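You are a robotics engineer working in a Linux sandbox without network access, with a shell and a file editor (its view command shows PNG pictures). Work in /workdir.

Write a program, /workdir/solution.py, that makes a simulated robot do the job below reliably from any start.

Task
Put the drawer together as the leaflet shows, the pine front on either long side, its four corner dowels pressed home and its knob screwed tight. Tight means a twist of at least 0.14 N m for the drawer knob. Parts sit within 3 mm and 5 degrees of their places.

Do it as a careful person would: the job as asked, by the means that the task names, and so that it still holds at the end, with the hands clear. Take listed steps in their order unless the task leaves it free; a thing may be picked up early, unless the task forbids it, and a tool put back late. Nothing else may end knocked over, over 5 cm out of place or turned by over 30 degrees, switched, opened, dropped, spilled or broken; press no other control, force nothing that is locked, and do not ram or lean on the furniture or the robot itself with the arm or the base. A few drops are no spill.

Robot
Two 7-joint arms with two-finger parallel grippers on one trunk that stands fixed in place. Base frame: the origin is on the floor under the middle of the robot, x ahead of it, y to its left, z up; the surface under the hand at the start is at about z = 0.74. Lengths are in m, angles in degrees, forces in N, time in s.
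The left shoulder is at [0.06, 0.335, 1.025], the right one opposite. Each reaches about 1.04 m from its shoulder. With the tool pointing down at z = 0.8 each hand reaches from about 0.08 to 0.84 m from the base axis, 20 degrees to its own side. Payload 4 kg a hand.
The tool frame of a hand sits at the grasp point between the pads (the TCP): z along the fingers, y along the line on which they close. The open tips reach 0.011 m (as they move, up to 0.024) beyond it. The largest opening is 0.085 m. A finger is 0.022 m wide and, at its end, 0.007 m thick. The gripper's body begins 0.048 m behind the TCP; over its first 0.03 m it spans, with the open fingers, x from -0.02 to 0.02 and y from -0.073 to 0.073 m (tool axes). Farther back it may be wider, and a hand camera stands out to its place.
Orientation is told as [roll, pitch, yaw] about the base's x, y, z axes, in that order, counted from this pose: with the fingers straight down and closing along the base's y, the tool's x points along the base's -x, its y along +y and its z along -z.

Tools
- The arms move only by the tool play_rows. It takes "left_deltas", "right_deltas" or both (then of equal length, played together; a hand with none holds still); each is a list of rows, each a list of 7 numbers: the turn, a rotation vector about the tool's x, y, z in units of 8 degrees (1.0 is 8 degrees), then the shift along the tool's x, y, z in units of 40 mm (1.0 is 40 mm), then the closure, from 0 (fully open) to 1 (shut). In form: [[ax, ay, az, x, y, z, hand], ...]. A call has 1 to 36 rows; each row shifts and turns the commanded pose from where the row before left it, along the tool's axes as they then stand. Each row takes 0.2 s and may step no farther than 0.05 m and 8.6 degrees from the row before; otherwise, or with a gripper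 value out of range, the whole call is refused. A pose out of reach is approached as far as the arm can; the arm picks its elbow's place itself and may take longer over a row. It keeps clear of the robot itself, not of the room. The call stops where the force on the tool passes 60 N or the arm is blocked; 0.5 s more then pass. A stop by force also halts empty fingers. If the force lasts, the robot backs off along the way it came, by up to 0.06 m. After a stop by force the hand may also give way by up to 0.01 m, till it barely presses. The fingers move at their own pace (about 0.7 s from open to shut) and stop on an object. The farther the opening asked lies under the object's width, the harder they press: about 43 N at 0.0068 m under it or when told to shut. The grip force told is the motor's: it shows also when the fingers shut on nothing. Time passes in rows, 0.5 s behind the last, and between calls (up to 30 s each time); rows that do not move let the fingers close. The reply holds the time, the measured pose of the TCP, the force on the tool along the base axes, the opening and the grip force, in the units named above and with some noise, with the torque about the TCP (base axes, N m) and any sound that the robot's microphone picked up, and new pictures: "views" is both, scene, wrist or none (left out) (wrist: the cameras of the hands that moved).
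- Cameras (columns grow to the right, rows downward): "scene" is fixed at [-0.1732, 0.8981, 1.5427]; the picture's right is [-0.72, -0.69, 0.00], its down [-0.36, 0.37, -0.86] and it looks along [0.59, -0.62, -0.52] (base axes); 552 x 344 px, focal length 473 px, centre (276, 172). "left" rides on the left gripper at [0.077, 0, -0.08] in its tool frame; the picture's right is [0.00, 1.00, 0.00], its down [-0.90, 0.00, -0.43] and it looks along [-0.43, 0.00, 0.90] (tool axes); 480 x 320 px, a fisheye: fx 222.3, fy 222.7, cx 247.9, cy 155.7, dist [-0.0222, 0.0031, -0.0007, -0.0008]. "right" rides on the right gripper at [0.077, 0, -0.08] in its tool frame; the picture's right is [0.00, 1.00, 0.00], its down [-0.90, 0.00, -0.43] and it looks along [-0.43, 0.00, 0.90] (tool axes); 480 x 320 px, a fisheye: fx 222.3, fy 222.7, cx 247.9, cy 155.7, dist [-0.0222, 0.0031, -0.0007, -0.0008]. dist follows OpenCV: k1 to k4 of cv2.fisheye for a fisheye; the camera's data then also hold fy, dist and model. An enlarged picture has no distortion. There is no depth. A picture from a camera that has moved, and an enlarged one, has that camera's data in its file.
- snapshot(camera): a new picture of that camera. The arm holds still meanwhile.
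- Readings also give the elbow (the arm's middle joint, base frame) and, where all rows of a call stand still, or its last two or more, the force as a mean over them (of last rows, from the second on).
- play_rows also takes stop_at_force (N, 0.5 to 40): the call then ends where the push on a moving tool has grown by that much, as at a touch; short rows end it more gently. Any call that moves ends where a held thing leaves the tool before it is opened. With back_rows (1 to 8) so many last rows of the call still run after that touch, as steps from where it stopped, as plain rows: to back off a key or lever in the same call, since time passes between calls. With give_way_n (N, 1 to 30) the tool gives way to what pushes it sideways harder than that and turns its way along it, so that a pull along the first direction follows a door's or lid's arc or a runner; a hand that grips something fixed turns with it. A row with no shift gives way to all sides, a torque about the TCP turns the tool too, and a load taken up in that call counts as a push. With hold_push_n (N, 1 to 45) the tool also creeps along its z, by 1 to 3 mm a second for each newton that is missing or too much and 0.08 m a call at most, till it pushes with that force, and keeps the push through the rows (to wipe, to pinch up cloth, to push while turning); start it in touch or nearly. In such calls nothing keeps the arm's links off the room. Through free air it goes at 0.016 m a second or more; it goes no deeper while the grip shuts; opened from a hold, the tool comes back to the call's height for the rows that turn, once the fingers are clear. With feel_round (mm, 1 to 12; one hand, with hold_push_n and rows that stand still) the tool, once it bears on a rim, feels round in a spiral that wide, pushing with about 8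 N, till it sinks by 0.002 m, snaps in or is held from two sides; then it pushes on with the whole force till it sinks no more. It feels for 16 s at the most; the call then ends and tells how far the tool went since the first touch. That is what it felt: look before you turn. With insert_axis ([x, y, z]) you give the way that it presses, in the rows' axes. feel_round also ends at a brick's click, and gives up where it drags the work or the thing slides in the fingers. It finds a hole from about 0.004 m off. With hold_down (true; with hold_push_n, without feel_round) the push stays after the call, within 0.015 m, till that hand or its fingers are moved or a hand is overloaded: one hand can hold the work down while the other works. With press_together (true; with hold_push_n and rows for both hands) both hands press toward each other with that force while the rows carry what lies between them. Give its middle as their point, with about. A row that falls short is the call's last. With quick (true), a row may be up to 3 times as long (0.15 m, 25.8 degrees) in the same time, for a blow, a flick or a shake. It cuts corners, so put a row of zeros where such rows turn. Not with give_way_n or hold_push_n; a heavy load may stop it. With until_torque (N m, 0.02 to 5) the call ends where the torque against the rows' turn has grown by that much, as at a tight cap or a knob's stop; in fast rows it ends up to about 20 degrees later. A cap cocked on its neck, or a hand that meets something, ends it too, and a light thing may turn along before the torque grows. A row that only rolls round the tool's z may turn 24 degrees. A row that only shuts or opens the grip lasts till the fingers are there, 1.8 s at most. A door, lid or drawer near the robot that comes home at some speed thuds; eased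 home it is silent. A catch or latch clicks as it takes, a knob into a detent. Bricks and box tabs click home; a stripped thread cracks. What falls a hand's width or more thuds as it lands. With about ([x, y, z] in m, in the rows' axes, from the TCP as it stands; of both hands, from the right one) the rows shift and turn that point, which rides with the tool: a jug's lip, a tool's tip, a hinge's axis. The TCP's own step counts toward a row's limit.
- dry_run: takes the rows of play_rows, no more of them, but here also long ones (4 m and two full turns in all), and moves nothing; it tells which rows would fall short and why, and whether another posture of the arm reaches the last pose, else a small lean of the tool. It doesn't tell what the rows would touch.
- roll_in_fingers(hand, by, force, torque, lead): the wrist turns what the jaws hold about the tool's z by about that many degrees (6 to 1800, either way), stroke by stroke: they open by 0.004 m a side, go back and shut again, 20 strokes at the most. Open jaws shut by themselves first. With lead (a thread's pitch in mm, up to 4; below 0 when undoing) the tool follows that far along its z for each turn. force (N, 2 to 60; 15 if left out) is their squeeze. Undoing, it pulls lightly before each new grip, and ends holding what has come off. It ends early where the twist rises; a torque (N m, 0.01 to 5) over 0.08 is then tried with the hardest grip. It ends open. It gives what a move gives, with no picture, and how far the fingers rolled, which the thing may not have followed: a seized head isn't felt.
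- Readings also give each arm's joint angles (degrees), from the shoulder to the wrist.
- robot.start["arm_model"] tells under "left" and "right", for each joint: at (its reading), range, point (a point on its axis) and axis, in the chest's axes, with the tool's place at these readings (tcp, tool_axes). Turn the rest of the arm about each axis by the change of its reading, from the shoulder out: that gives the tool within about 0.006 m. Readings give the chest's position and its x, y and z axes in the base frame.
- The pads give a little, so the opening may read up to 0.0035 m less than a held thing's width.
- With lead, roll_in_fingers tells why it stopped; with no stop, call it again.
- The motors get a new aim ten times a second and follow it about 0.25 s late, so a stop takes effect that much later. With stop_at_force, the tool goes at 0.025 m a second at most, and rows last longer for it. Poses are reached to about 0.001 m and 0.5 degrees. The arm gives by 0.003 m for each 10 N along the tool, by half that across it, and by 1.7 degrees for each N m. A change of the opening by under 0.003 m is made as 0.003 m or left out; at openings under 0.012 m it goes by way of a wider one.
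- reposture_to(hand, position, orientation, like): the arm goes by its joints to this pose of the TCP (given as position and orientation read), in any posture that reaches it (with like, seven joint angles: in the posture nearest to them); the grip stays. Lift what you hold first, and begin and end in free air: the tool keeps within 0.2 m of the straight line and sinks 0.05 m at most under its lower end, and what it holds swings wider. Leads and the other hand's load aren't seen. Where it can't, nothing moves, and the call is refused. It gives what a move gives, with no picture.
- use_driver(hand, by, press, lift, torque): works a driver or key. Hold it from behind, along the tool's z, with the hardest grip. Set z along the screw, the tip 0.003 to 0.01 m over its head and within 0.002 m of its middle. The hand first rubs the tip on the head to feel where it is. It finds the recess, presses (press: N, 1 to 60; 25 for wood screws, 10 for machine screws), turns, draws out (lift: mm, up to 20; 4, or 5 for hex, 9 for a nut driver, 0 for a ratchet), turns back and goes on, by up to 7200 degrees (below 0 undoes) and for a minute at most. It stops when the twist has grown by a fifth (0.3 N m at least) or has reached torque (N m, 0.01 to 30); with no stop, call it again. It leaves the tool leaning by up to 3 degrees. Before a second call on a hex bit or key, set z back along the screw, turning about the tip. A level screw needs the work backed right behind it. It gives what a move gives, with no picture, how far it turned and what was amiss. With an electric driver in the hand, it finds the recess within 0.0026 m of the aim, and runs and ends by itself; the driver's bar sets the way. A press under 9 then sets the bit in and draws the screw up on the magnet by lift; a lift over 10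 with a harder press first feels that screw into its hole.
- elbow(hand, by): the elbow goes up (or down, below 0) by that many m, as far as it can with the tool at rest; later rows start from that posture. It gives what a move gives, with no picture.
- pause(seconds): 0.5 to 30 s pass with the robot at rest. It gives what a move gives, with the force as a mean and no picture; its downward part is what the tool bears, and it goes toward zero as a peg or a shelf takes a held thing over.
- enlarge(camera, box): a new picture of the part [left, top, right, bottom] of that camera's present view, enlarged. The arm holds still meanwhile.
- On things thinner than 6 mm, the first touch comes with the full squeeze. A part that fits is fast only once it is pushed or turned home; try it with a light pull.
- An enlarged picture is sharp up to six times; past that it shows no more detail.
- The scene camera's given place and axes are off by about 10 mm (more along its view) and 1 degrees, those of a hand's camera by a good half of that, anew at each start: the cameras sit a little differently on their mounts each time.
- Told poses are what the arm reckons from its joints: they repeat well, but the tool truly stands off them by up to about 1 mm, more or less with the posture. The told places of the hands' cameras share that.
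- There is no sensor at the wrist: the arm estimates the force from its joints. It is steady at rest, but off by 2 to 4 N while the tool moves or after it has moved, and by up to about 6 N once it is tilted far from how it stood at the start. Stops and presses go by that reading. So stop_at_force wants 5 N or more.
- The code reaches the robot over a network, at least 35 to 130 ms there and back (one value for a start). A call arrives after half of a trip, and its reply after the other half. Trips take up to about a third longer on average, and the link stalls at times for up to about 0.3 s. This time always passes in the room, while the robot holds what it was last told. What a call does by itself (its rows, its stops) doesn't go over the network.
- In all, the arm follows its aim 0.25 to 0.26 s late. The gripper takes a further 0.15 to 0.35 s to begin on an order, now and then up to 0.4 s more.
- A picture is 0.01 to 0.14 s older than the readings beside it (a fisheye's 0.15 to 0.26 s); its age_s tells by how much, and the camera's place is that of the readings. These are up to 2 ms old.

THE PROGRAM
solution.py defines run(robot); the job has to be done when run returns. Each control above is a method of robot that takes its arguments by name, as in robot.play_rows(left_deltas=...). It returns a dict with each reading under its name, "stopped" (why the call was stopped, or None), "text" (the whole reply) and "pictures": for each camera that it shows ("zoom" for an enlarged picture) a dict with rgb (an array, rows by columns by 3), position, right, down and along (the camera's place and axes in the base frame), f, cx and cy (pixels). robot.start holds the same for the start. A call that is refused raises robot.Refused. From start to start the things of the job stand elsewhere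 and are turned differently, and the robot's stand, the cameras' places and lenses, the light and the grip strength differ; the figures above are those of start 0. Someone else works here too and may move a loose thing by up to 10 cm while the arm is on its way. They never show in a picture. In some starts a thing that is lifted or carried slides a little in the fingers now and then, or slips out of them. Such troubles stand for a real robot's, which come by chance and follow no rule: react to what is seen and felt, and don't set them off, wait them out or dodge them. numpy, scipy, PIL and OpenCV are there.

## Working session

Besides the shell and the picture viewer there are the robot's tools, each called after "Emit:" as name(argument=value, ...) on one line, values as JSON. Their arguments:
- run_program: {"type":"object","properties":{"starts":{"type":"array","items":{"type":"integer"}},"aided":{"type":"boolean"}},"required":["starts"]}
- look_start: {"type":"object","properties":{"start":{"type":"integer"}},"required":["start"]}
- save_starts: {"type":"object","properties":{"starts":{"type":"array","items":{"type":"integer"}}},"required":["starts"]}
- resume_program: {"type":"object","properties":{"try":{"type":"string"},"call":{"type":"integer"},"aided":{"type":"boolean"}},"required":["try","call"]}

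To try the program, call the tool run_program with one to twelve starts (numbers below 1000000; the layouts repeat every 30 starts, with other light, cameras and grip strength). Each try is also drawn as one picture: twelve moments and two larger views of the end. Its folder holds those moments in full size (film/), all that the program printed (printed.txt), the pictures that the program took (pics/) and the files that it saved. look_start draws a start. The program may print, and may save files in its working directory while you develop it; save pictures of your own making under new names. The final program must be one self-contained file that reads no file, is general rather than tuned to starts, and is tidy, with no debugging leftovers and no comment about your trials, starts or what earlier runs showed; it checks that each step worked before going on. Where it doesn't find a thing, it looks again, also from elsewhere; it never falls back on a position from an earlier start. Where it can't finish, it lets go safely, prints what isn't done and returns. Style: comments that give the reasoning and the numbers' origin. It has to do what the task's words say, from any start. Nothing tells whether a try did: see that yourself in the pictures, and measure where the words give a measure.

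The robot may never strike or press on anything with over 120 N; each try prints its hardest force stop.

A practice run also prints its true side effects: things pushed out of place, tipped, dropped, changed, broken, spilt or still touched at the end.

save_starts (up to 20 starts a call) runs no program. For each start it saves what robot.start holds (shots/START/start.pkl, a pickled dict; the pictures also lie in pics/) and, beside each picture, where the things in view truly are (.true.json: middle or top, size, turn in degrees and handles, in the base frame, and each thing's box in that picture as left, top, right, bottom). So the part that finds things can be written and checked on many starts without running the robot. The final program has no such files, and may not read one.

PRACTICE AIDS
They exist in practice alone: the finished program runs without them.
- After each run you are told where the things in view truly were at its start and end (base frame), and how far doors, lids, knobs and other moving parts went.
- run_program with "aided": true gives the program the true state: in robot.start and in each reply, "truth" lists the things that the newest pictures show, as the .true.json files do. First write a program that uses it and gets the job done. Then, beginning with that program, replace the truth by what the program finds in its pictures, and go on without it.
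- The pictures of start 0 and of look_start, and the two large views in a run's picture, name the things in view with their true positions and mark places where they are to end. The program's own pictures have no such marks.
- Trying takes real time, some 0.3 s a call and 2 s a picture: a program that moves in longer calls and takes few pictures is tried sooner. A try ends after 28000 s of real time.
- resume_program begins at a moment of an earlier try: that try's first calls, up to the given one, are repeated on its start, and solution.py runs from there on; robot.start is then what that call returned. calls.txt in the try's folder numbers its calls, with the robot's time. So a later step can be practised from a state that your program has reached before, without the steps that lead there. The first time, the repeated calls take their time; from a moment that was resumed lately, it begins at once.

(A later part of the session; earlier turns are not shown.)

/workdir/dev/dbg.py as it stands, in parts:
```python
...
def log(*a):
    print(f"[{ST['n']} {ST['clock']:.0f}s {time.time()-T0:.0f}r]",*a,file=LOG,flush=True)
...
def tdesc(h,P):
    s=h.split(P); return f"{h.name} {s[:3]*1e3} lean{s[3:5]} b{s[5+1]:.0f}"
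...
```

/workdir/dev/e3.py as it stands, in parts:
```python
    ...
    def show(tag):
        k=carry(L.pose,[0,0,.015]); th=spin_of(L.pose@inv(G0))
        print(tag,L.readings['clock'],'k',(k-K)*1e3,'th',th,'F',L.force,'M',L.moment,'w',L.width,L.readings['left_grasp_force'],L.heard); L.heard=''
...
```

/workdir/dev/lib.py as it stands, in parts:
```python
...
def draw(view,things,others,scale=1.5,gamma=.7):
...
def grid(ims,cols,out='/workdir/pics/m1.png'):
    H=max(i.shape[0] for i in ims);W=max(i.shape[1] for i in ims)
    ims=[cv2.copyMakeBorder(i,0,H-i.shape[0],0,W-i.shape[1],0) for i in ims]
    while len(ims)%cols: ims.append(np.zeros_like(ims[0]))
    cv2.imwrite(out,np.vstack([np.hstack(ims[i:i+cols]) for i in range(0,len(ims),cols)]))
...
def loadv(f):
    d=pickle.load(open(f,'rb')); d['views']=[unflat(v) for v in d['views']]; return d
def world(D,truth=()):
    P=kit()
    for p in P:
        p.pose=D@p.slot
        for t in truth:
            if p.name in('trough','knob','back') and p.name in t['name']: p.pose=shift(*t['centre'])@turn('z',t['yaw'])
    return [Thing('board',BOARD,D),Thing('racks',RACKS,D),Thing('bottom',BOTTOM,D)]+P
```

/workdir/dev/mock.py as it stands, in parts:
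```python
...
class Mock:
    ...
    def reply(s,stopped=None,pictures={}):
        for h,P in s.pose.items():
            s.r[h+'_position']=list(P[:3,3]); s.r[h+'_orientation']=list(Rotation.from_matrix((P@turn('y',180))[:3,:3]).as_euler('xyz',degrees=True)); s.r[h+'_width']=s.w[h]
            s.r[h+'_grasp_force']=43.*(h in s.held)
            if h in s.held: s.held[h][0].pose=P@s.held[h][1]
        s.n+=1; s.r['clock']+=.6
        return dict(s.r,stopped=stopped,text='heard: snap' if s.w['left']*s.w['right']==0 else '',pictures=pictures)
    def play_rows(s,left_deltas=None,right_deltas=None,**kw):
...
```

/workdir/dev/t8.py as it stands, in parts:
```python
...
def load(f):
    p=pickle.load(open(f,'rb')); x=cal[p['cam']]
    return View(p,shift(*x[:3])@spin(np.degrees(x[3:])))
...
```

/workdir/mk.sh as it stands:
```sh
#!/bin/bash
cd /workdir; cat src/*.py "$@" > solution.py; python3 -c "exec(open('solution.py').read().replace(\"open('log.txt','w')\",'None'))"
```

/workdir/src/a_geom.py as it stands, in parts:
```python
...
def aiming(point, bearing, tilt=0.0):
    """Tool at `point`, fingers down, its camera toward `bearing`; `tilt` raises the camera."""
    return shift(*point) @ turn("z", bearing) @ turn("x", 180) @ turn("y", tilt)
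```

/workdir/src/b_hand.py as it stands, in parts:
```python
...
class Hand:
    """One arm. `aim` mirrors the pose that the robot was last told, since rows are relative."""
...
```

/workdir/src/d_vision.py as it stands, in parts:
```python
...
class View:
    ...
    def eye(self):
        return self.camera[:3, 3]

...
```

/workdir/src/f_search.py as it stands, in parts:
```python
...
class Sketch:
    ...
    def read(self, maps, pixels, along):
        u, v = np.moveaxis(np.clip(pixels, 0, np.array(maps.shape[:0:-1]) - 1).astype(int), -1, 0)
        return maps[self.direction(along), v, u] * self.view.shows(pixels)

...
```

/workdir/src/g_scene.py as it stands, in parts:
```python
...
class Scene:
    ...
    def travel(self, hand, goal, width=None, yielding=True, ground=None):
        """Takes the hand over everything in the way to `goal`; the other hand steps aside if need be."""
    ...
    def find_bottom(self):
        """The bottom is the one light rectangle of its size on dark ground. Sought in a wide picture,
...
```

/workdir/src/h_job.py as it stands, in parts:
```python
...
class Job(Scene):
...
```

```bash
cd /workdir && sed -i "s/text='heard: snap'/text='heard: snap' if s.w['left']*s.w['right']==0 else ''/" dev/mock.py && grep -v "heard" /tmp/mock/log.txt | cut -c1-230 | sed -n 10,75p; ps aux | grep mock | head -3
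```

```text
[56 140s 90r]  pick cost 0.5 w12 [7. 7.] grip [-6.8  0.  25.4] x[97  0 26] z[ 26   0 -97] | left [743.2 327.1 807.7] lean[  0. -15.] b0 left [608.4 -49.1 813.8] lean[  0. -15.] b0
[58 144s 92r]   confirm right side  [ 0.   0.1  0.1  0.2 -0.1 -0.1] [58. 82.] 
[61 149s 92r]   grasp 12.0 [0. 0. 0.]
[64 158s 93r]   watch right [ 563.1 -233.3  881.1] lean[ 59.1 -10.4] b80
[66 159s 100r]   sight [ 0.1 -0.2  0.4  0.   0.1  0.1] [77. 70.] rel seat [ 0.2  0.2 25.6] d003_sight
[69 162s 107r]   sight [ 0.  -0.   0.  -0.1  0.1  0.1] [74. 70.] rel seat [ 0. -0. 15.] d004_sight
[71 165s 107r]   let go [-0.1  0.  -1.5] [0. 0. 0.]
[75 169s 114r]   inspect 0.5 [-0.1 -0.2 -0.2  0.2  0.2  0.2] [86. 69.] d005_inspect
[75 169s 114r] INSTALL left side [750.  375.1 782.4] x[-100    0    0] z[  0   0 100]
[75 169s 114r]  pick cost 0.3 w12 [7. 7.] grip [ 6.8  0.  25.4] x[-97   0  26] z[-26   0 -97] | left [743.2 375.1 807.8] lean[ -0. -15.] b0 left [608.3 168.9 813.8] lean[  0. -15.] b0
[77 173s 117r]   confirm left side  [ 0.   0.1  0.1  0.1 -0.1  0. ] [58. 81.] 
[80 178s 117r]   grasp 12.0 [0. 0. 0.]
[83 184s 117r]   watch right [620.5 -22.9 881. ] lean[ 59.1 -10.4] b80
[85 185s 123r]   sight [-0.  -0.1  0.3 -0.1 -0.  -0.1] [95. 65.] rel seat [ 0.1  0.1 25.7] d006_sight
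[88 188s 130r]   sight [ 0.   0.1 -0.   0.1 -0.1 -0.1] [93. 63.] rel seat [-0.  -0.1 15. ] d007_sight
[90 191s 130r]   let go [ 0.  -0.  -1.5] [0. 0. 0.]
[94 195s 136r]   inspect 0.4 [-0.   0.1 -0.3 -0.  -0.1 -0.1] [117.  73.] d008_inspect
[94 195s 136r] INSTALL back [ 670.3 -180.   782.3] x[100   0   0] z[  0   0 100]
[94 195s 138r]  pick cost 2.0 w12 [7. 7.] grip [-6.7  0.  27.6] x[87  0 50] z[ 50   0 -87] | right [ 663.6 -180.   810. ] lean[  0. -30.] b0 right [679.2  53.3 816. ] lean[30.  0.] b90
[96 200s 141r]   confirm back  [-0.9  0.   0.2  0.1 -0.   0. ] [65. 90.] 
[99 205s 141r]   grasp 12.0 [0. 0. 0.]
[103 217s 141r]   watch left [485.9  70.6 888.1] lean[ 20.5 -56.4] b20
[105 219s 148r]   sight [ 0.5  0.4  0.7  0.1  0.  -0. ] [125.  77.] rel seat [ 0.4  0.8 39.7] d009_sight
[108 221s 154r]   sight [-0.  -0.3 -0.2 -0.2 -0.1 -0. ] [122.  77.] rel seat [-0.2 -0.1 29.2] d010_sight
[110 226s 154r]   let go [-0.1 -0.  -1.5] [0. 0. 0.]
[114 229s 161r]   inspect 0.4 [ 0.3  0.  -0.2 -0.   0.1 -0. ] [131.  38.] d011_inspect
[114 229s 161r] INSTALL front [ 670.4 -250.1  773.3] x[100   0   0] z[  0 100  -1]
[114 229s 163r]  pick cost 0.9 w48 [7.] grip [-70.3 -15.1   0. ] x[ 97 -26   0] z[26 97  0] | right [ 600.1 -250.   788.4] lean[ -0.3 -15. ] b0
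[116 235s 166r]   confirm front  [-0.5  0.1  0.2  0.  -0.   0. ] [53. 96.] 
[119 239s 166r]   grasp 48.1 [0. 0. 0.]
[120 240s 166r]  handover cost 0.3 grip [-0.2  0.  31.5] x[97  0 26] z[ 26   0 -97] | right [370.7  41.1 895. ] lean[38.7 13.1] b-7 left [431.2  84.5 870.5] lean[-46.3  -2.3] b28 | left [551.1  60.1 819.9] lean[-15.  -0.] b-90
[126 253s 170r]   sight [-0.3  0.1  0.2 -0.4 -0.1 -0.1] [108.  81.] rel seat [-126.3   -0.    63.5] d012_sight
[129 256s 175r]   sight [ 0.3  0.   0.  -0.2 -0.  -0. ] [98. 81.] rel seat [-126.    -0.    63.4] d013_sight
[132 260s 175r]   grasp 12.3 [0. 0. 0.]
[137 276s 175r]   watch right [359.7  59.9 888.1] lean[ -0. -60.] b0
[139 277s 181r]   sight [-0.2 -0.5 -0.   0.8 -0.   0.3] [133.  76.] rel seat [ 0.5  0.2 40. ] d014_sight
[142 279s 187r]   sight [-0.   0.1 -0.  -0.2  0.   0. ] [133.  74.] rel seat [-0.1  0.1 29. ] d015_sight
[144 284s 187r]   let go [-0.  -0.  -1.5] [0. 0. 0.]
[148 288s 193r]   inspect 0.3 [-0.1 -0.1 -0.1  0.   0.4  0. ] [174.  65.] d016_inspect
[148 288s 193r] INSTALL dowel 1 [715.  234.  781.6] x[100   0   0] z[  0   0 100]
[148 288s 194r]  pick cost 0.9 w6 [7. 7.] grip [-3.8  0.  29.5] x[97  0 26] z[ 26   0 -97] | left [711.3 234.1 811.1] lean[ -0.2 -15. ] b0 left [551.2 -45.3 840.9] lean[-15.  -0.] b-90
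[150 292s 197r]   confirm dowel 1  [-0.5  0.  -0.7  0.2  0.1 -0. ] [12. 95.] 
[153 297s 197r]   grasp 6.0 [0. 0. 0.]
[156 305s 197r]   watch right [402.6 -12.1 868.7] lean[-20.5 -56.4] b-20
[158 306s 204r]   sight [-0.5 -0.3  0.8  0.2  1.9  0. ] [19. 87.] rel seat [ 0.3  0.3 56.6] d017_sight
[161 308s 211r]   sight [-0.   0.   0.2  0.1  0.1  0. ] [19. 86.] rel seat [-0.  -0.1 46.3] d018_sight
[163 313s 211r]   let go [-0.   0.1 17.5] [0. 0. 0.]
[167 317s 219r]   inspect 1.7 [ 0.1 -0.9  1.2  0.6 -0.2  0. ] [17.  9.] d019_inspect
[171 325s 219r] INSTALL dowel 2 [765.1 234.1 781.6] x[100   0   0] z[  0   0 100]
[171 325s 219r]  pick cost 1.1 w6 [7. 7.] grip [-6.9  0.  28. ] x[87  0 50] z[ 50   0 -87] | left [758.1 234.1 809.6] lean[ -0.  -30.1] b0 left [675.7 -43.  839.4] lean[-26. -15.] b-60
[173 331s 223r]   confirm dowel 2  [-0.2 -0.  -0.2 -0.   0.  -0. ] [12. 94.] 
[176 335s 223r]   grasp 6.0 [0. 0. 0.]
[179 345s 223r]   watch right [ 564.6 -152.4  868.7] lean[ 52. -30.] b60
[181 347s 230r]   sight [-0.6 -0.3  0.8  0.   0.4  0. ] [20. 73.] rel seat [ 0.2  0.3 56.5] d020_sight
[184 349s 237r]   sight [-0.3  0.   0.4  0.   0.1  0. ] [20. 83.] rel seat [-0.1  0.  45.9] d021_sight
[186 354s 237r]   let go [-0.  -0.  17.5] [0. 0. 0.]
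[190 357s 244r]   inspect 1.4 [ 0.2 -0.3  1.3  0.3  0.1  0. ] [20. 10.] d022_inspect
[194 366s 244r] INSTALL dowel 3 [765.  272.1 781.8] x[100   0   0] z[  0   0 100]
[194 366s 245r]  pick cost 1.1 w6 [7. 7.] grip [-3.8  0.  29.5] x[97  0 26] z[ 26   0 -97] | left [761.3 272.1 811.3] lean[ -0.  -14.9] b0 left [675.3 169.  840.9] lean[  0. -15.] b0
[196 370s 248r]   confirm dowel 3  [-0.5 -0.  -0.8  0.   0.2 -0. ] [12. 94.] 
[199 375s 248r]   grasp 6.0 [0. 0. 0.]
[202 381s 248r]   watch right [626.9 -15.3 900.9] lean[ 59.1 -10.4] b80
[204 382s 255r]   sight [-0.1 -0.3  1.2 -0.1  1.8 -0. ] [19. 86.] rel seat [ 0.2  0.2 56.3] d023_sight
[207 384s 262r]   sight [-0. -0.  0. -0.  0. -0.] [19. 85.] rel seat [-0.1 -0.  46.4] d024_sight
[209 389s 262r]   let go [ 0.   0.  17.5] [0. 0. 0.]
[213 393s 270r]   inspect 1.6 [ 0.9 -0.   1.1  0.1  0.6  0. ] [17. 14.] d025_inspect
agent     4651  0.0  0.0   4320  2644 ?        S    22:59   0:00 grep mock
```

Emit:
run_program(starts=[1], aided=true)

```text
start 1: the program ran to its end; ended at 1692 s after 823 calls; force stops 0; side effects: none; picture: runs/028_start1/film.png
truly, at the start (base frame, m): drawer side middle [0.75, 0.375, 0.782], turned -90.0 degrees; drawer side middle [0.75, 0.327, 0.782], turned 90.0 degrees; drawer back middle [0.67, -0.18, 0.782], turned 0.0 degrees; pine drawer front middle [0.67, -0.25, 0.779], turned 0.0 degrees; long divider middle [0.67, -0.1, 0.78], turned 0.0 degrees; long divider middle [0.67, -0.138, 0.78], turned 0.0 degrees; short divider middle [0.585, 0.375, 0.78], turned -90.0 degrees; short divider middle [0.585, 0.337, 0.78], turned -90.0 degrees; short divider middle [0.585, 0.299, 0.78], turned -90.0 degrees; short divider middle [0.585, 0.261, 0.78], turned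 -90.0 degrees; pencil trough middle [0.757, 0.038, 0.764], turned 88.0 degrees; drawer knob middle [0.589, 0.229, 0.767], turned 77.0 degrees; drawer bottom middle [0.615, 0.06, 0.764], turned -90.0 degrees; drawer board middle [0.67, 0.06, 0.756], turned -90.0 degrees
truly, at the end (base frame, m): drawer side middle [0.616, 0.169, 0.788], turned -90.0 degrees; drawer side middle [0.615, -0.05, 0.788], turned 90.0 degrees; drawer back middle [0.679, 0.059, 0.788], turned 90.0 degrees; pine drawer front middle [0.545, 0.06, 0.788], turned -90.0 degrees; long divider middle [0.67, -0.1, 0.78], turned 0.0 degrees; long divider middle [0.67, -0.138, 0.78], turned 0.0 degrees; short divider middle [0.585, 0.375, 0.78], turned -90.0 degrees; short divider middle [0.585, 0.337, 0.78], turned -90.0 degrees; short divider middle [0.585, 0.299, 0.78], turned -90.0 degrees; short divider middle [0.585, 0.261, 0.78], turned -90.0 degrees; pencil trough middle [0.757, 0.038, 0.764], turned 88.0 degrees; drawer knob middle [0.589, 0.229, 0.767], turned 77.0 degrees; walnut dowel middle [0.715, 0.272, 0.78], turned -90.0 degrees; walnut dowel middle [0.68, 0.168, 0.793], turned -83.0 degrees; walnut dowel middle [0.55, -0.049, 0.792], turned 153.0 degrees; walnut dowel middle [0.678, -0.05, 0.792], turned -147.0 degrees
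right side: out of reach
front: the front is not home
dowel 3: the dowel 3 is not home
dowel 3: no grip
dowel 3: no grip
dowel 3: no grip
dowel 3: no grip
dowel 3: no grip
dowel 3: no grip
dowel 3: no grip
dowel 3: no grip
dowel 3: no grip
dowel 3: no grip
dowel 3: no grip
dowel 3: no grip
dowel 3: no grip
dowel 3: no grip
dowel 3: no grip
dowel 3: no grip
dowel 3: no grip
dowel 3: no grip
dowel 3: no grip
dowel 3: no grip
dowel 3: no grip
dowel 3: no grip
dowel 3: no grip
dowel 3: no grip
dowel 3: no grip
dowel 3: no grip
dowel 3: no grip
dowel 3: no grip
dowel 3: no grip
dowel 3: no grip
dowel 3: no grip
```

```bash
cd /workdir && cut -c1-235 runs/028_start1/log.txt | head -110
```

```text
[4 8s 6r]   UNWIND right [600.2  35.9 938.5] lean[ 6.8 -9.9] b34 [-304.  -142.1   -8.5  -38.8    0.2  175.3] [49.1, 10.5, -11.2, 122.2, 24.8, 48.9, 135.7] 0.1577594611335909
[16 37s 25r]   UNWIND left [597.8  69.  938.5] lean[ -5.3 -10.8] b-26 [-355.7  263.    85.6    8.1    3.3 -102.8] [69.1, 47.7, 138.7, 123.1, -26.2, 99.1, -153.3] 5.260129859456044e-05
[32 72s 47r] cal [614.8  59.9 763.8] x[100   0   0] z[  0   0 100] 0.27251115560702177 [ 0.4 -0.4 -0. ]
[32 72s 47r]  survey [ 670.9 -169.9  763.8]
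[36 84s 55r]   UNWIND right [ 671.3 -329.3  932.5] lean[44.3 -7.8] b80 [-50.5  49.4   0.5 -10.9   8.  -30.3] [-40.5, 92.5, -124.6, 94.3, -90.1, -92.8, 175.4] 0.4243081787670075
[45 109s 70r]  survey [674.8  60.2 763.8]
[55 136s 88r]   confirm trough LOST [0. 0. 0. 0. 0. 0.] [424.  40.] 
[55 136s 92r]   seek trough ('[757.1  38.6 763.8] x[  -3 -100    0] z[  0   0 100]', [407.38, 0.9]) d001_seek
[55 136s 92r]  survey [668.6 300.1 763.8]
[65 166s 112r]   confirm knob LOST [0. 0. 0. 0. 0. 0.] [50. 11.] 
[65 166s 118r]   seek knob ('[587.9 228.9 766.5] x[100   0  -4] z[  4  -3 100]', [48.16, 0.76]) d002_seek
[65 166s 118r] INSTALL right side [748.5 327.5 782. ] x[100   0   0] z[  0   0 100]
[65 166s 119r]  pick cost 0.5 w12 [7. 7.] grip [-6.8  0.  25.4] x[97  0 26] z[ 26   0 -97] | left [741.7 327.5 807.4] lean[  0.1 -15. ] b0 left [608.5 -49.2 813.2] lean[  0.1 -15. ] b0
[67 178s 125r]   confirm right side  [ 1.1 -1.2 -0.4  0.  -0.2  0. ] [55. 93.] 
[73 187s 131r]   grasp 12.0 [0.1 0.5 1.1]
[75 192s 137r]   UNWIND left [608.7 -49.2 839.9] lean[  0.2 -14.7] b0 [10.6 29.7 28.5  0.  -0.  -0. ] [66.4, 81.2, 104.8, 69.8, 92.3, -92.2, -175.4] 0.19588609284368827
[76 193s 139r] RECOVER right side Mishap('out of reach')
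[77 196s 144r]    stop left stopped in row 15 (left hand): the force on the tool changed by as much as  F [ 2.5 -0.5  3.5] w 12.0
[79 200s 148r]  survey [624.6 -20.3 763.8]
[82 207s 154r]   UNWIND left [ 360.  420. 1000.] lean[-0.  0.] b-0 [ 7.1  0.7  3.   0.2  1.1 -0.3] [45.9, 46.5, 113.0, 110.8, 139.2, -91.3, -105.0] 0.0
[92 228s 173r]   seek right side ('[624.7 -19.8 787.8] x[100   0   0] z[  0   0 100]', [183.96, 0.78]) d003_seek
[92 228s 173r] INSTALL right side [624.7 -19.8 787.8] x[100   0   0] z[  0   0 100]
[92 228s 173r]  pick cost 0.3 w12 [7. 7.] grip [-6.8  0.  25.4] x[97  0 26] z[ 26   0 -97] | right [617.8 -19.8 813.2] lean[ -0.1 -15.1] b-0 right [608.5 -49.2 813.2] lean[  0.1 -15. ] b0
[95 242s 182r]   confirm right side  [-0.5 -0.3 -0.   0.2  0.2  0.1] [32. 88.] 
[98 247s 186r]   grasp 12.0 [-0.4 -0.4  0.1]
[101 255s 195r]   watch left [563.  135.3 880.5] lean[-59.1 -10.4] b-80
[103 255s 197r]   sight [ 0.6  0.5  0.3 -0.  -0.3 -0.2] [96. 82.] rel seat [ 0.4 -0.1 25.7] d004_sight
[106 256s 200r]   sight [ 0.1  0.2 -0.2  0.   0.3 -0.4] [93. 85.] rel seat [-0.1 -0.5 14.9] d005_sight
[111 264s 209r]   let go [-0.7  0.1 -0.1] [ 1.1  0.2 -0.4]
[115 267s 214r]   inspect 0.9 [-0.2  0.2 -0.6  0.1 -0.  -0.2] [111.  84.] d006_inspect
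[115 267s 214r] INSTALL left side [748.4 375.6 781.8] x[-100    0    0] z[  0   0 100]
[115 267s 214r]  pick cost 0.3 w12 [7. 7.] grip [ 6.8  0.  25.4] x[-97   0  26] z[-26   0 -97] | left [741.5 375.5 807.2] lean[  0.2 -15. ] b0 left [607.5 168.8 813.2] lean[  0.1 -15. ] b0
[117 274s 218r]   confirm left side  [ 1.2 -1.3  0.  -0.1 -0.2  0. ] [55. 89.] 
[122 281s 224r]   grasp 12.0 [ 1.  -0.5  2. ]
[125 290s 236r]   watch right [619.2 -22.5 880.8] lean[ 59.1 -10.4] b80
[127 290s 237r]   sight [-0.4  0.6 -0.5  0.3  0.1  0.4] [89. 92.] rel seat [-1.4  0.3 26.9] d007_sight
[133 295s 243r]   sight [ 0.1  0.   0.   0.2 -0.1 -0.1] [88. 93.] rel seat [-0.3 -0.5 14.6] d008_sight
[139 301s 250r]   sight [-1.4 -0.2  3.5  0.2 -0.2  0.3] [84. 86.] rel seat [-0.5 -0.  11.7] d009_sight
[142 302s 253r]   sight [ 0.3  0.3  0.4 -0.2 -0.3 -0.3] [94. 92.] rel seat [ 0.6 -0.4 14.9] d010_sight
[147 310s 262r]   let go [0.5 0.  0.4] [-1.  -0.5  3.6]
[151 313s 267r]   inspect 1.1 [ 0.3  0.   0.9  0.4 -0.   0. ] [113.  82.] d011_inspect
[151 313s 267r] INSTALL back [ 670.9 -179.8  782.1] x[100   0   0] z[  0   0 100]
[151 313s 268r]  pick cost 2.0 w12 [7. 7.] grip [-6.7  0.  27.6] x[87  0 50] z[ 50   0 -87] | right [ 664.1 -179.9  809.7] lean[  0.2 -30.1] b0 right [678.8  53.5 815.4] lean[30.   0.1] b90
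[153 320s 273r]   confirm back  [-1.1 -0.1  0.6  1.1  0.2  0. ] [72. 97.] 
[159 329s 281r]   grasp 12.0 [-0.5  1.3 -0.8]
[163 344s 297r]   UNWIND left [485.6  70.7 887.5] lean[ 20.5 -56.4] b20 [-14.8  40.3  13.4  -0.5   7.2  -1.2] [97.6, 110.3, 129.8, 125.4, 93.3, -80.7, -175.9] 0.8780522862227886
[166 361s 314r]   watch left [485.6  70.7 887.5] lean[ 20.5 -56.4] b20
[168 361s 316r]   sight [-0.5  0.1  0.6  0.2 -0.3 -0.5] [123.  88.] rel seat [ 0.  -0.2 39.1] d012_sight
[171 363s 318r]   sight [-0.  -0.  -0.2 -0.   0.1 -0.1] [119.  89.] rel seat [ 0.2  0.1 29. ] d013_sight
[176 372s 330r]   let go [ 0.3 -0.1  0.2] [-0.5  0.8  1.5]
[180 375s 334r]   inspect 0.8 [ 0.4  0.1  0.2 -0.  -0.7  0. ] [134.  62.] d014_inspect
[180 375s 334r] INSTALL front [ 671.3 -249.9  772.9] x[100   0   0] z[  0 100  -1]
[180 375s 335r]  pick cost 0.9 w48 [7.] grip [-70.3 -15.1   0. ] x[ 97 -26   0] z[26 97  0] | right [ 600.9 -250.1  787.9] lean[ -0.5 -15.1] b0
[182 381s 339r]   confirm front  [-1.  -0.3  0.8  0.4  0.4  0. ] [62. 98.] 
[188 391s 347r]   grasp 48.0 [ 0.3 -1.1 -0.1]
[189 392s 349r]  handover cost 0.3 grip [-0.2  0.  31.5] x[97  0 26] z[ 26   0 -97] | right [370.4  40.3 894.5] lean[38.7 13.1] b-7 left [430.8  83.7 870. ] lean[-46.3  -2.3] b28 | left [550.8  59.7 819.3] lean[-15.   -0.1] b-90
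[195 406s 367r]   sight [-0.6 -0.2 -0.6  0.9 -0.4 -0.2] [110.  86.] rel seat [-126.    -1.1   63.7] d015_sight
[198 408s 370r]   sight [-0.4  0.   0.   0.4  0.   0.1] [99. 88.] rel seat [-126.4   -1.1   63.7] d016_sight
[203 416s 380r]   grasp 12.0 [ 0.2  1.9 -0.1]
[208 434s 401r]   watch right [359.2  59.7 887.5] lean[ -0. -60.] b-0
[210 434s 403r]   sight [ 1.6 -0.  -0.2 -0.2 -0.2 -0.3] [134.  88.] rel seat [-0.7 -1.2 40.6] d017_sight
[216 440s 411r]   sight [-0.1  0.6 -0.1  0.   0.   0.1] [131.  88.] rel seat [-1.  -0.2 29.7] d018_sight
[220 443s 417r]   sight [-0.  -0.3  0.1  0.1  0.   0. ] [131.  89.] rel seat [ 0.2  0.2 29. ] d019_sight
[222 448s 428r]   let go [ 0.  -0.   0.4] [1.7 0.8 2.8]
[226 451s 432r]   inspect 1.7 [-0.8  0.1  0.2 -0.1  1.5 -0.1] [167.  76.] d020_inspect
[232 460s 441r]    stop left stopped in row 7 (left hand): the force on the tool changed by as much as w F [ 0.6 -0.8  2.8] w 0.0
[237 467s 457r]   pressed 
[239 467s 458r]   inspect 1.8 [-0.8  0.   0.4 -0.1  1.4 -0.1] [142.  77.] d021_inspect
[244 475s 466r]    stop left stopped in row 7 (left hand): the force on the tool changed by as much as w F [ 0.7 -0.8  4.1] w 0.0
[250 482s 490r]   pressed 
[252 482s 492r]   inspect 1.9 [-0.9  0.   0.3 -0.1  1.6 -0.1] [142.  76.] d022_inspect
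[258 492s 503r]    stop left stopped in row 8 (left hand): the force on the tool changed by as much as w F [ 0.2  1.2 -0.6] w 0.0
[264 499s 526r]   pressed 
[266 499s 527r]   inspect 1.9 [-0.8 -0.   0.4 -0.1  1.5 -0.1] [142.  76.] d023_inspect
[272 508s 537r]    stop left stopped in row 7 (left hand): the force on the tool changed by as much as w F [ 1.8 -0.1  0.5] w 0.0
[278 516s 561r]   pressed 
[278 516s 561r] RECOVER front Mishap('the front is not home')
[279 518s 563r]  survey [550.   59.6 763.8]
[289 543s 585r]   confirm front  [ 0.7 -0.2 -0.4  0.1 -1.3  0.1] [378.  76.] 
[289 543s 585r] INSTALL front [550.6  59.4 787.8] x[   0 -100    0] z[  0   0 100]
[289 543s 585r]  pick cost 0.3 w12 [7. 7.] grip [-0.2  0.  31.5] x[97  0 26] z[ 26   0 -97] | left [550.8  59.5 819.3] lean[-15.    0.2] b-90 left [550.8  59.7 819.3] lean[-15.   -0.1] b-90
[291 548s 589r]   confirm front  [-0.4  0.8  0.3 -0.2  0.1 -0. ] [68. 87.] 
[297 557s 597r]   grasp 12.0 [2.5 0.5 1.3]
[300 566s 610r]   watch right [359.2  59.7 887.6] lean[  0. -60.] b-0
[302 566s 611r]   sight [ 0.9 -0.5  0.3  0.7  0.   0.3] [135.  89.] rel seat [ 0.1 -0.7 39.8] d024_sight
[308 572s 619r]   sight [ 0.2 -0.  -0.1  0.   0.   0. ] [133.  89.] rel seat [ 0.2 -0.3 28.5] d025_sight
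[314 577s 626r]   sight [-0.3  0.   0.  -0.1  0.  -0. ] [135.  88.] rel seat [-0.1  0.6 28.9] d026_sight
[319 586s 641r]   let go [0.5 0.5 0. ] [-0.5 -1.   3.1]
[323 589s 646r]   inspect 0.7 [ 0.   0.2  0.1 -0.1 -0.6 -0.1] [168.  77.] d027_inspect
[323 589s 646r] INSTALL dowel 1 [714.  234.4 780.5] x[100   0   0] z[  0   0 100]
[323 589s 647r]  pick cost 0.9 w6 [7. 7.] grip [-3.8  0.  29.5] x[97  0 26] z[ 26   0 -97] | left [710.2 234.3 810. ] lean[  0.1 -15. ] b0 left [551.3 -45.7 840.3] lean[-15.   -0.1] b-90
[325 595s 651r]   confirm dowel 1  [ 0.3 -1.  -0.8 -0.   0.2  0. ] [10. 75.] 
[330 602s 658r]   grasp 6.1 [-0.2  0.5  0.5]
[333 610s 667r]   watch right [402.5 -12.6 867.8] lean[-20.5 -56.4] b-20
[335 610s 668r]   sight [ 0.8 -0.1 -0.5  0.2  0.   0. ] [15. 67.] rel seat [-0.  -0.9 57.7] d028_sight
[340 614s 673r]   sight [-0.1 -0.2  0.1 -0.   0.1 -0. ] [16. 73.] rel seat [ 0.6  0.1 46.2] d029_sight
[345 623s 686r]   let go [-0.4 -0.3 18. ] [-0.1  0.9 -0.7]
[349 626s 691r]   inspect 1.1 [ 0.2 -0.1  1.1  0.1  0.1  0. ] [16. 22.] d030_inspect
[355 636s 701r]    stop left stopped in row 8 (left hand): the force on the tool changed by as much as w F [0.5 0.1 1.2] w 0.0
[363 646s 729r]     heard: snap
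[364 648s 734r]   pressed heard: snap
[364 648s 734r] INSTALL dowel 2 [764.1 234.6 780.5] x[100   0   0] z[  0   0 100]
[364 648s 735r]  pick cost 1.1 w6 [7. 7.] grip [-6.9  0.  28. ] x[87  0 50] z[ 50   0 -87] | left [757.1 234.5 808.5] lean[  0.2 -30.1] b0 left [675.8 -42.8 838.8] lean[-25.9 -15.1] b-60
[366 653s 738r]   confirm dowel 2  [-0.1 -1.2 -0.5 -0.   0.3  0. ] [ 8. 86.] 
[372 662s 744r]   grasp 6.1 [1.4 0.1 0.7]
[375 673s 754r]   watch right [ 564.5 -152.   867.6] lean[ 52. -30.] b60
[377 673s 755r]   sight [ 0.1  0.1  0.  -0.  -0.2 -0. ] [18. 69.] rel seat [-0.3  0.3 56.4] d031_sight
[382 677s 761r]   sight [-0.1 -0.5  0.1 -0.1  0.5 -0.1] [17. 66.] rel seat [ 0.3  0.1 46.5] d032_sight
[387 686s 772r]   let go [ 0.3  0.4 18.2] [ 1.9 -0.2  2.7]
[391 689s 779r]   inspect 1.1 [-0.1  0.   1.1 -0.  -0.1  0. ] [19. 36.] d033_inspect
```

```bash
cd /workdir && cut -c1-235 runs/028_start1/log.txt | sed -n 111,140p; head -12 runs/028_start1/calls.txt | cut -c1-200; python3 - <<'E'
import pickle,numpy as np
np.set_printoptions(precision=3,suppress=True,linewidth=200)
s=pickle.load(open('/workdir/shots/1/start.pkl','rb')); print(s['arm_model']['left']); print([k for k in s if 'chest' in k], s['left_joint angles'])
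E
```

```text
[397 701s 792r]    stop left stopped in row 9 (left hand): the force on the tool changed by as much as w F [0.4 1.6 2.7] w 0.0
[406 712s 824r]     heard: snap
[407 714s 828r]   pressed heard: snap
[407 714s 828r] INSTALL dowel 3 [763.9 272.6 780.5] x[100   0   0] z[  0   0 100]
[407 714s 829r]  pick cost 1.0 w6 [7. 7.] grip [-3.8  0.  29.5] x[97  0 26] z[ 26   0 -97] | left [760.1 272.5 810. ] lean[  0.2 -15. ] b0 left [674.5 169.2 840.3] lean[  0.1 -15. ] b0
[408 716s 830r]   UNWIND left [760.1 272.4 855. ] lean[  0.2 -15. ] b0 [ -82.4 -320.1    1.6    7.8   13.3  -59.9] [32.1, 77.6, 35.8, 2.1, -35.3, 100.3, 29.2] 0.2654112653001227
[412 723s 835r]   confirm dowel 3  [ 0.  -1.4 -0.8  0.1  0.1  0. ] [10. 65.] 
[418 732s 842r]   grasp 6.1 [2.  0.5 1.6]
[421 738s 850r]   watch right [625.5 -15.  899.9] lean[ 59.1 -10.4] b80
[423 738s 851r]   sight [-0.2 -0.7 -0.4 -0.  -0.9 -0. ] [17. 57.] rel seat [-1.5  1.  57.1] d034_sight
[427 741s 855r]   sight [-0.3 -0.5  0.3  0.  -0.   0. ] [16. 63.] rel seat [ 0.   0.9 46.1] d035_sight
[432 749s 867r]   let go [-0.8 -0.  18. ] [-1.   0.1  3.1]
[436 752s 872r]   inspect 2.5 [ 0.5 -0.1  2.4  0.1  0.4 -0. ] [16. 19.] d036_inspect
[442 762s 883r]    stop left stopped in row 9 (left hand): the force on the tool changed by as much as w F [ 0.1 -0.4  1.9] w 0.0
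[452 776s 923r]   pressed 
[454 776s 924r]   inspect 1.5 [ 0.  -0.2  1.5  0.1 -0.   0. ] [ 6. 45.] d037_inspect
[456 776s 925r]   inspect 1.5 [ 0.  -0.2  1.5  0.1 -0.1 -0. ] [ 6. 40.] d038_inspect
[462 785s 934r]    stop left stopped in row 8 (left hand): the force on the tool changed by as much as w F [0.  0.5 2.6] w 0.0
[472 799s 975r]   pressed 
[474 799s 976r]   inspect 1.1 [ 0.1  0.   1.1 -0.   0.1 -0. ] [5. 7.] d039_inspect
[476 799s 977r]   inspect 1.5 [-0.  -0.2  1.4  0.2 -0.1  0. ] [ 5. 12.] d040_inspect
[482 809s 986r]    stop left stopped in row 9 (left hand): the force on the tool changed by as much as w F [ 0.5 -0.8 -0.8] w 0.0
[496 827s 1036r]   pressed 
[498 827s 1037r]   inspect 1.3 [ 0.2 -0.1  1.3  0.   0.1 -0. ] [ 6. 41.] d041_inspect
[498 827s 1037r] RECOVER dowel 3 Mishap('the dowel 3 is not home')
[499 829s 1038r]  survey [678.4 169.1 763.8]
[510 859s 1058r] INSTALL dowel 3 [678.5 168.5 792.8] x[100   0   0] z[  0  -1 100]
[510 859s 1059r] RECOVER dowel 3 Mishap('no grip')
[510 859s 1059r]  survey [678.5 168.5 763.8]
[520 886s 1078r] INSTALL dowel 3 [678.5 168.5 792.7] x[100   0   0] z[  0  -1 100]
1 2.7 s play_rows
2 3.7 s play_rows
3 3.9 s snapshot
4 7.5 s play_rows
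5 9.3 s play_rows
6 16.8 s reposture_to
7 18.2 s play_rows
8 18.4 s enlarge
9 22.3 s play_rows
10 22.4 s enlarge
11 26.7 s play_rows
12 26.8 s enlarge
{'at': [46.86, 13.69, 57.12, 90.99, -11.6, 81.72, -168.87], 'range': [[-175.0, 175.0], [-126.0, 126.0], [-175.0, 175.0], [2.0, 145.0], [-175.0, 175.0], [-117.0, 117.0], [-175.0, 175.0]], 'point': [[0.06, 0.33, -0.1284], [0.0639, 0.3337, 0.0], [0.1026, 0.3017, 0.2044], [0.1377, 0.2592, 0.4075], [0.341, 0.2932, 0.376], [0.4439, 0.3134, 0.3606], [0.4437, 0.3131, 0.1931]], 'axis': [[0.0, 0.0, -1.0], [0.7296, 0.6838, 0.0], [0.1618, -0.1727, 0.9716], [-0.1619, 0.9666, 0.1988], [0.9705, 0.1924, -0.1453], [-0.1945, 0.9809, -0.0002], [-0.0013, -0.0004, -1.0]], 'slides': [False, False, False, False, False, False, False], 'tcp': [0.4435, 0.3131, 0.0511], 'tool_axes': [[-1.0, -0.0015, 0.0013], [-0.0015, 1.0, -0.0004], [-0.0013, -0.0004, -1.0]]}
['chest position', 'chest axes'] [46.9, 13.7, 57.1, 91.0, -11.6, 81.7, -168.9]
```

```bash
cd /workdir && cat > dev/show.py <<'E'
# python3 dev/show.py RUN d001[:name] ...  overlays of the stored state on the stored views
exec(open('/workdir/dev/lib.py').read())
def load(run,tag):
    f=glob.glob(f'/workdir/runs/{run}/{tag}*.pkl')[0]; d=loadv(f); W=world(np.eye(4))
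    for t,(n,p,l,s) in zip(W,d['state']): t.pose=p; t.lost=l; t.seated=s
    return d['views'],W
if __name__=='__main__' and 'show' in sys.argv[0]:
    ims=[]; sc=float(sys.argv[2])
    for a in sys.argv[3:]:
        tag,_,nm=a.partition(':'); V,W=load(sys.argv[1],tag); W=[t for t in W if not t.lost]
        T=[t for t in W if nm in t.name]; O=[t for t in W if t not in T]
        ims+=[draw(v,T,O,sc,.85) if T else cv2.resize(v.picture['rgb'][:,:,::-1],None,fx=sc,fy=sc) for v in V]
    grid(ims,int(1650/480/sc))
E
python3 dev/show.py 028_start1 1.1 d020 d028 d030
```

```text
(no output)
```

View /workdir/pics/m1.png

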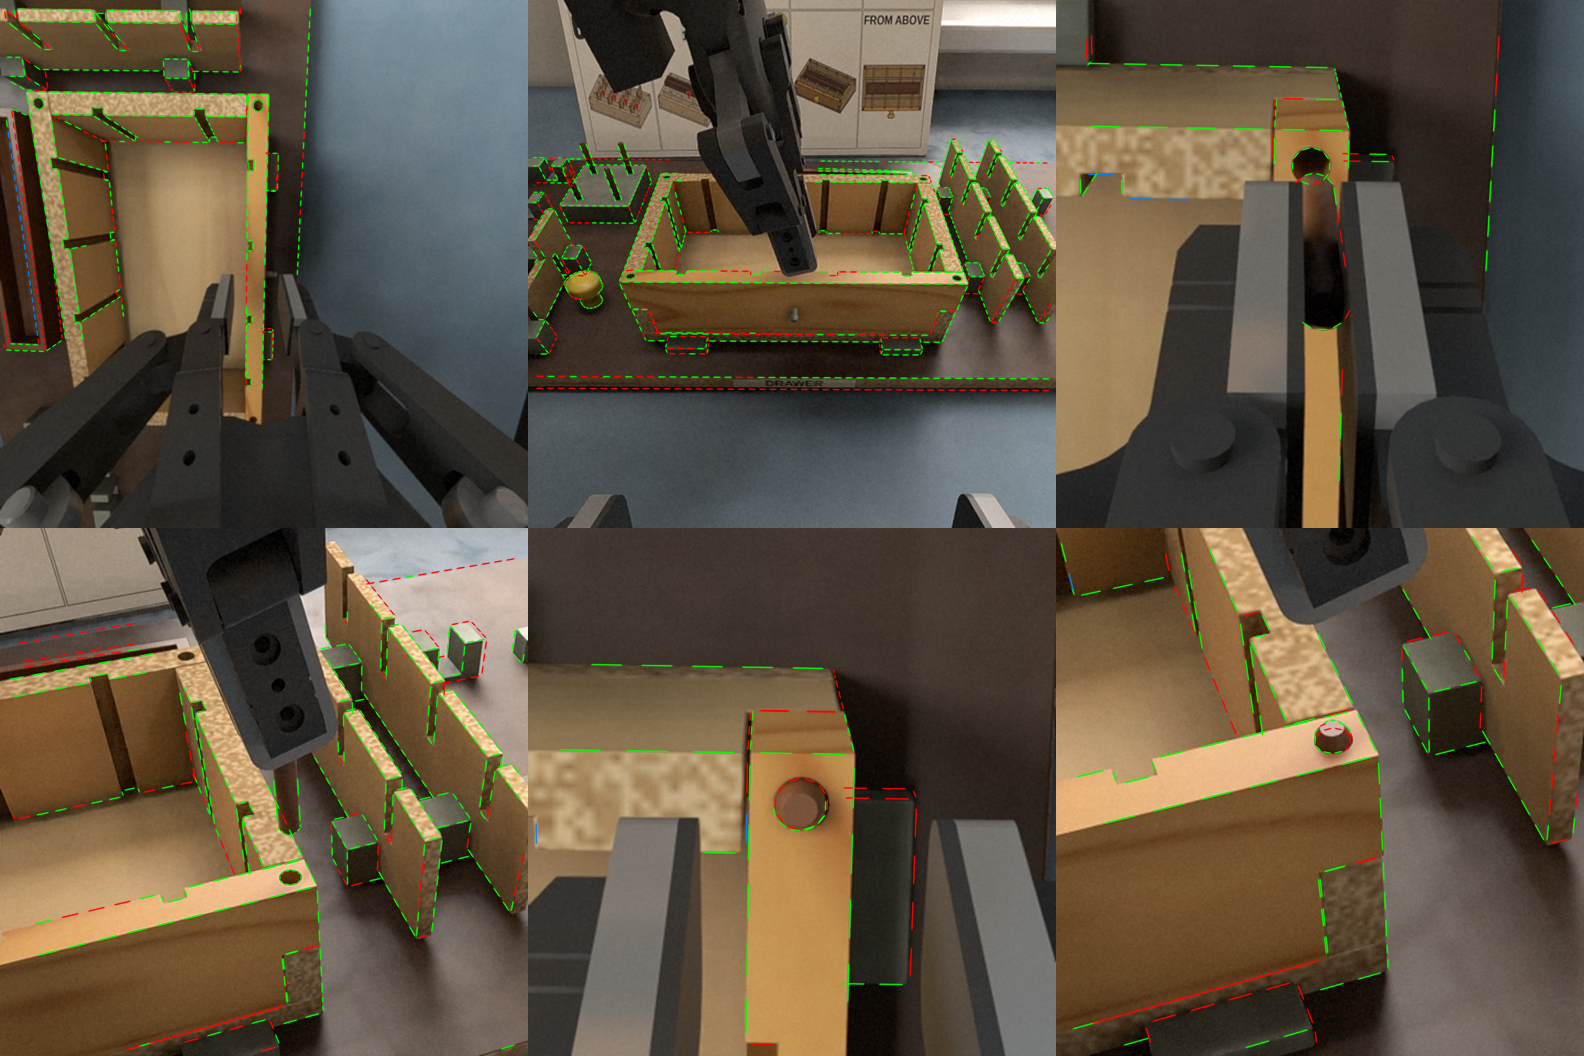

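```bash
cd /workdir && head -8 runs/027_start27/calls.txt; cat > dev/p2.py <<'E'
def run(robot):
    J=Job(robot); _c=Hand.call
    def c(self,control,**k):
        r=_c(self,control,**k); log(control,self.name,[len(v) for n,v in k.items() if 'deltas' in n],[l[:300] for l in r['text'].splitlines() if not l.startswith(('left_','right_','chest','clock'))][:4],self.readings[self.name+'_joint angles'],tdesc(self,self.pose)); return r
    Hand.call=c
    D=J.find_bottom()
    for t in (J.board,J.racks,J.bottom): t.pose=D
    for p in J.parts: p.pose=D@p.slot
    J.travel(J.hands[1],aiming([.6,.036,.94],34,12))
E
./mk.sh dev/dbg.py dev/p2.py
```

```text
1 6.0 s play_rows
2 12.6 s play_rows
3 12.8 s snapshot
4 16.1 s play_rows
5 16.2 s enlarge
6 20.0 s play_rows
7 20.1 s enlarge
8 23.2 s play_rows
```

Emit:
run_program(starts=[1], aided=true)

```text
start 1: the program ran to its end; ended at 18 s after 7 calls; force stops 0; side effects: none; picture: runs/029_start1/film.png
truly, at the start (base frame, m): drawer side middle [0.75, 0.375, 0.782], turned -90.0 degrees; drawer side middle [0.75, 0.327, 0.782], turned 90.0 degrees; drawer back middle [0.67, -0.18, 0.782], turned 0.0 degrees; pine drawer front middle [0.67, -0.25, 0.779], turned 0.0 degrees; long divider middle [0.67, -0.1, 0.78], turned 0.0 degrees; long divider middle [0.67, -0.138, 0.78], turned 0.0 degrees; short divider middle [0.585, 0.375, 0.78], turned -90.0 degrees; short divider middle [0.585, 0.337, 0.78], turned -90.0 degrees; short divider middle [0.585, 0.299, 0.78], turned -90.0 degrees; short divider middle [0.585, 0.261, 0.78], turned -90.0 degrees; pencil trough middle [0.757, 0.038, 0.764], turned 88.0 degrees; drawer knob middle [0.589, 0.229, 0.767], turned 77.0 degrees; drawer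 bottom middle [0.615, 0.06, 0.764], turned -90.0 degrees; drawer board middle [0.67, 0.06, 0.756], turned -90.0 degrees
truly, at the end (base frame, m): drawer side middle [0.75, 0.375, 0.782], turned -90.0 degrees; drawer side middle [0.75, 0.327, 0.782], turned 90.0 degrees; drawer back middle [0.67, -0.18, 0.782], turned 0.0 degrees; pine drawer front middle [0.67, -0.25, 0.779], turned 0.0 degrees; long divider middle [0.67, -0.1, 0.78], turned 0.0 degrees; long divider middle [0.67, -0.138, 0.78], turned 0.0 degrees; short divider middle [0.585, 0.375, 0.78], turned -90.0 degrees; short divider middle [0.585, 0.337, 0.78], turned -90.0 degrees; short divider middle [0.585, 0.299, 0.78], turned -90.0 degrees; short divider middle [0.585, 0.261, 0.78], turned -90.0 degrees; pencil trough middle [0.757, 0.038, 0.764], turned 88.0 degrees; drawer knob middle [0.589, 0.229, 0.767], turned 77.0 degrees; walnut dowel middle [0.715, 0.272, 0.78], turned -90.0 degrees; walnut dowel middle [0.765, 0.272, 0.78], turned -90.0 degrees; walnut dowel middle [0.715, 0.234, 0.78], turned -90.0 degrees; walnut dowel middle [0.765, 0.234, 0.78], turned -90.0 degrees
```

```bash
cd /workdir && cut -c1-900 runs/029_start1/log.txt
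```

```text
[1 3s 2r] play_rows left [27] ['left hand out of reach, approached as far as the arm can: row 10 (row 10: the arm would meet the other arm; short by 0.007 m and 8.0 degrees)', "left joints allow a turn about the tool's z of: [360.0, 0.0]"] [50.6, 53.7, 120.4, 99.8, -47.0, 107.3, -175.3] left [ 415.2  349.6 1050.1] lean[ 0.1 -0.2] b-118
[2 4s 3r] play_rows right [30] ['right hand out of reach, approached as far as the arm can: row 2 (row 2: the arm would meet the other arm; short by 0.004 m and 7.0 degrees)', "right joints allow a turn about the tool's z of: [0.0, -50.0]"] [41.1, 18.3, -4.4, 80.4, 1.4, 81.3, 134.0] right [ 376.   -21.1 1067.9] lean[-0. -0.] b179
[3 4s 4r] snapshot right [] ['taken'] [41.1, 18.3, -4.4, 80.4, 1.4, 81.3, 134.0] right [ 376.   -21.1 1067.9] lean[-0. -0.] b179
[4 7s 7r] play_rows right [11] ["right joints allow a turn about the tool's z of: [360.0, -40.0]"] [48.9, 10.1, -11.2, 122.4, 24.6, 48.7, 135.8] right [ 296.1 -106.5  931.3] lean[ -6.7 -14.9] b212
[4 7s 7r]   UNWIND right [600.  36. 940.] lean[ 6.7 -9.9] b34 [-303.9 -142.5   -8.7  -38.9   -0.2  175.4] [48.9, 10.1, -11.2, 122.4, 24.6, 48.7, 135.8] 0.16432470688172798
[5 9s 8r] play_rows right [6] ["right joints allow a turn about the tool's z of: [320.0, -30.0]"] [47.0, 3.0, -12.4, 112.9, 18.9, 63.6, 144.5] right [ 294.9 -106.6 1011.4] lean[ -6.7 -14.9] b212
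[6 17s 12r] reposture_to right [] [] [45.7, 41.8, 27.5, 53.9, -20.0, 76.0, 10.6] right [ 599.8   36.2 1019.4] lean[ 6.6 -9.9] b34
[7 18s 13r] play_rows right [4] ["right joints allow a turn about the tool's z of: [120.0, -200.0]"] [47.2, 44.2, 27.9, 64.8, -22.7, 63.5, 13.5] right [600.2  35.4 940.5] lean[  6.9 -10.1] b34
```

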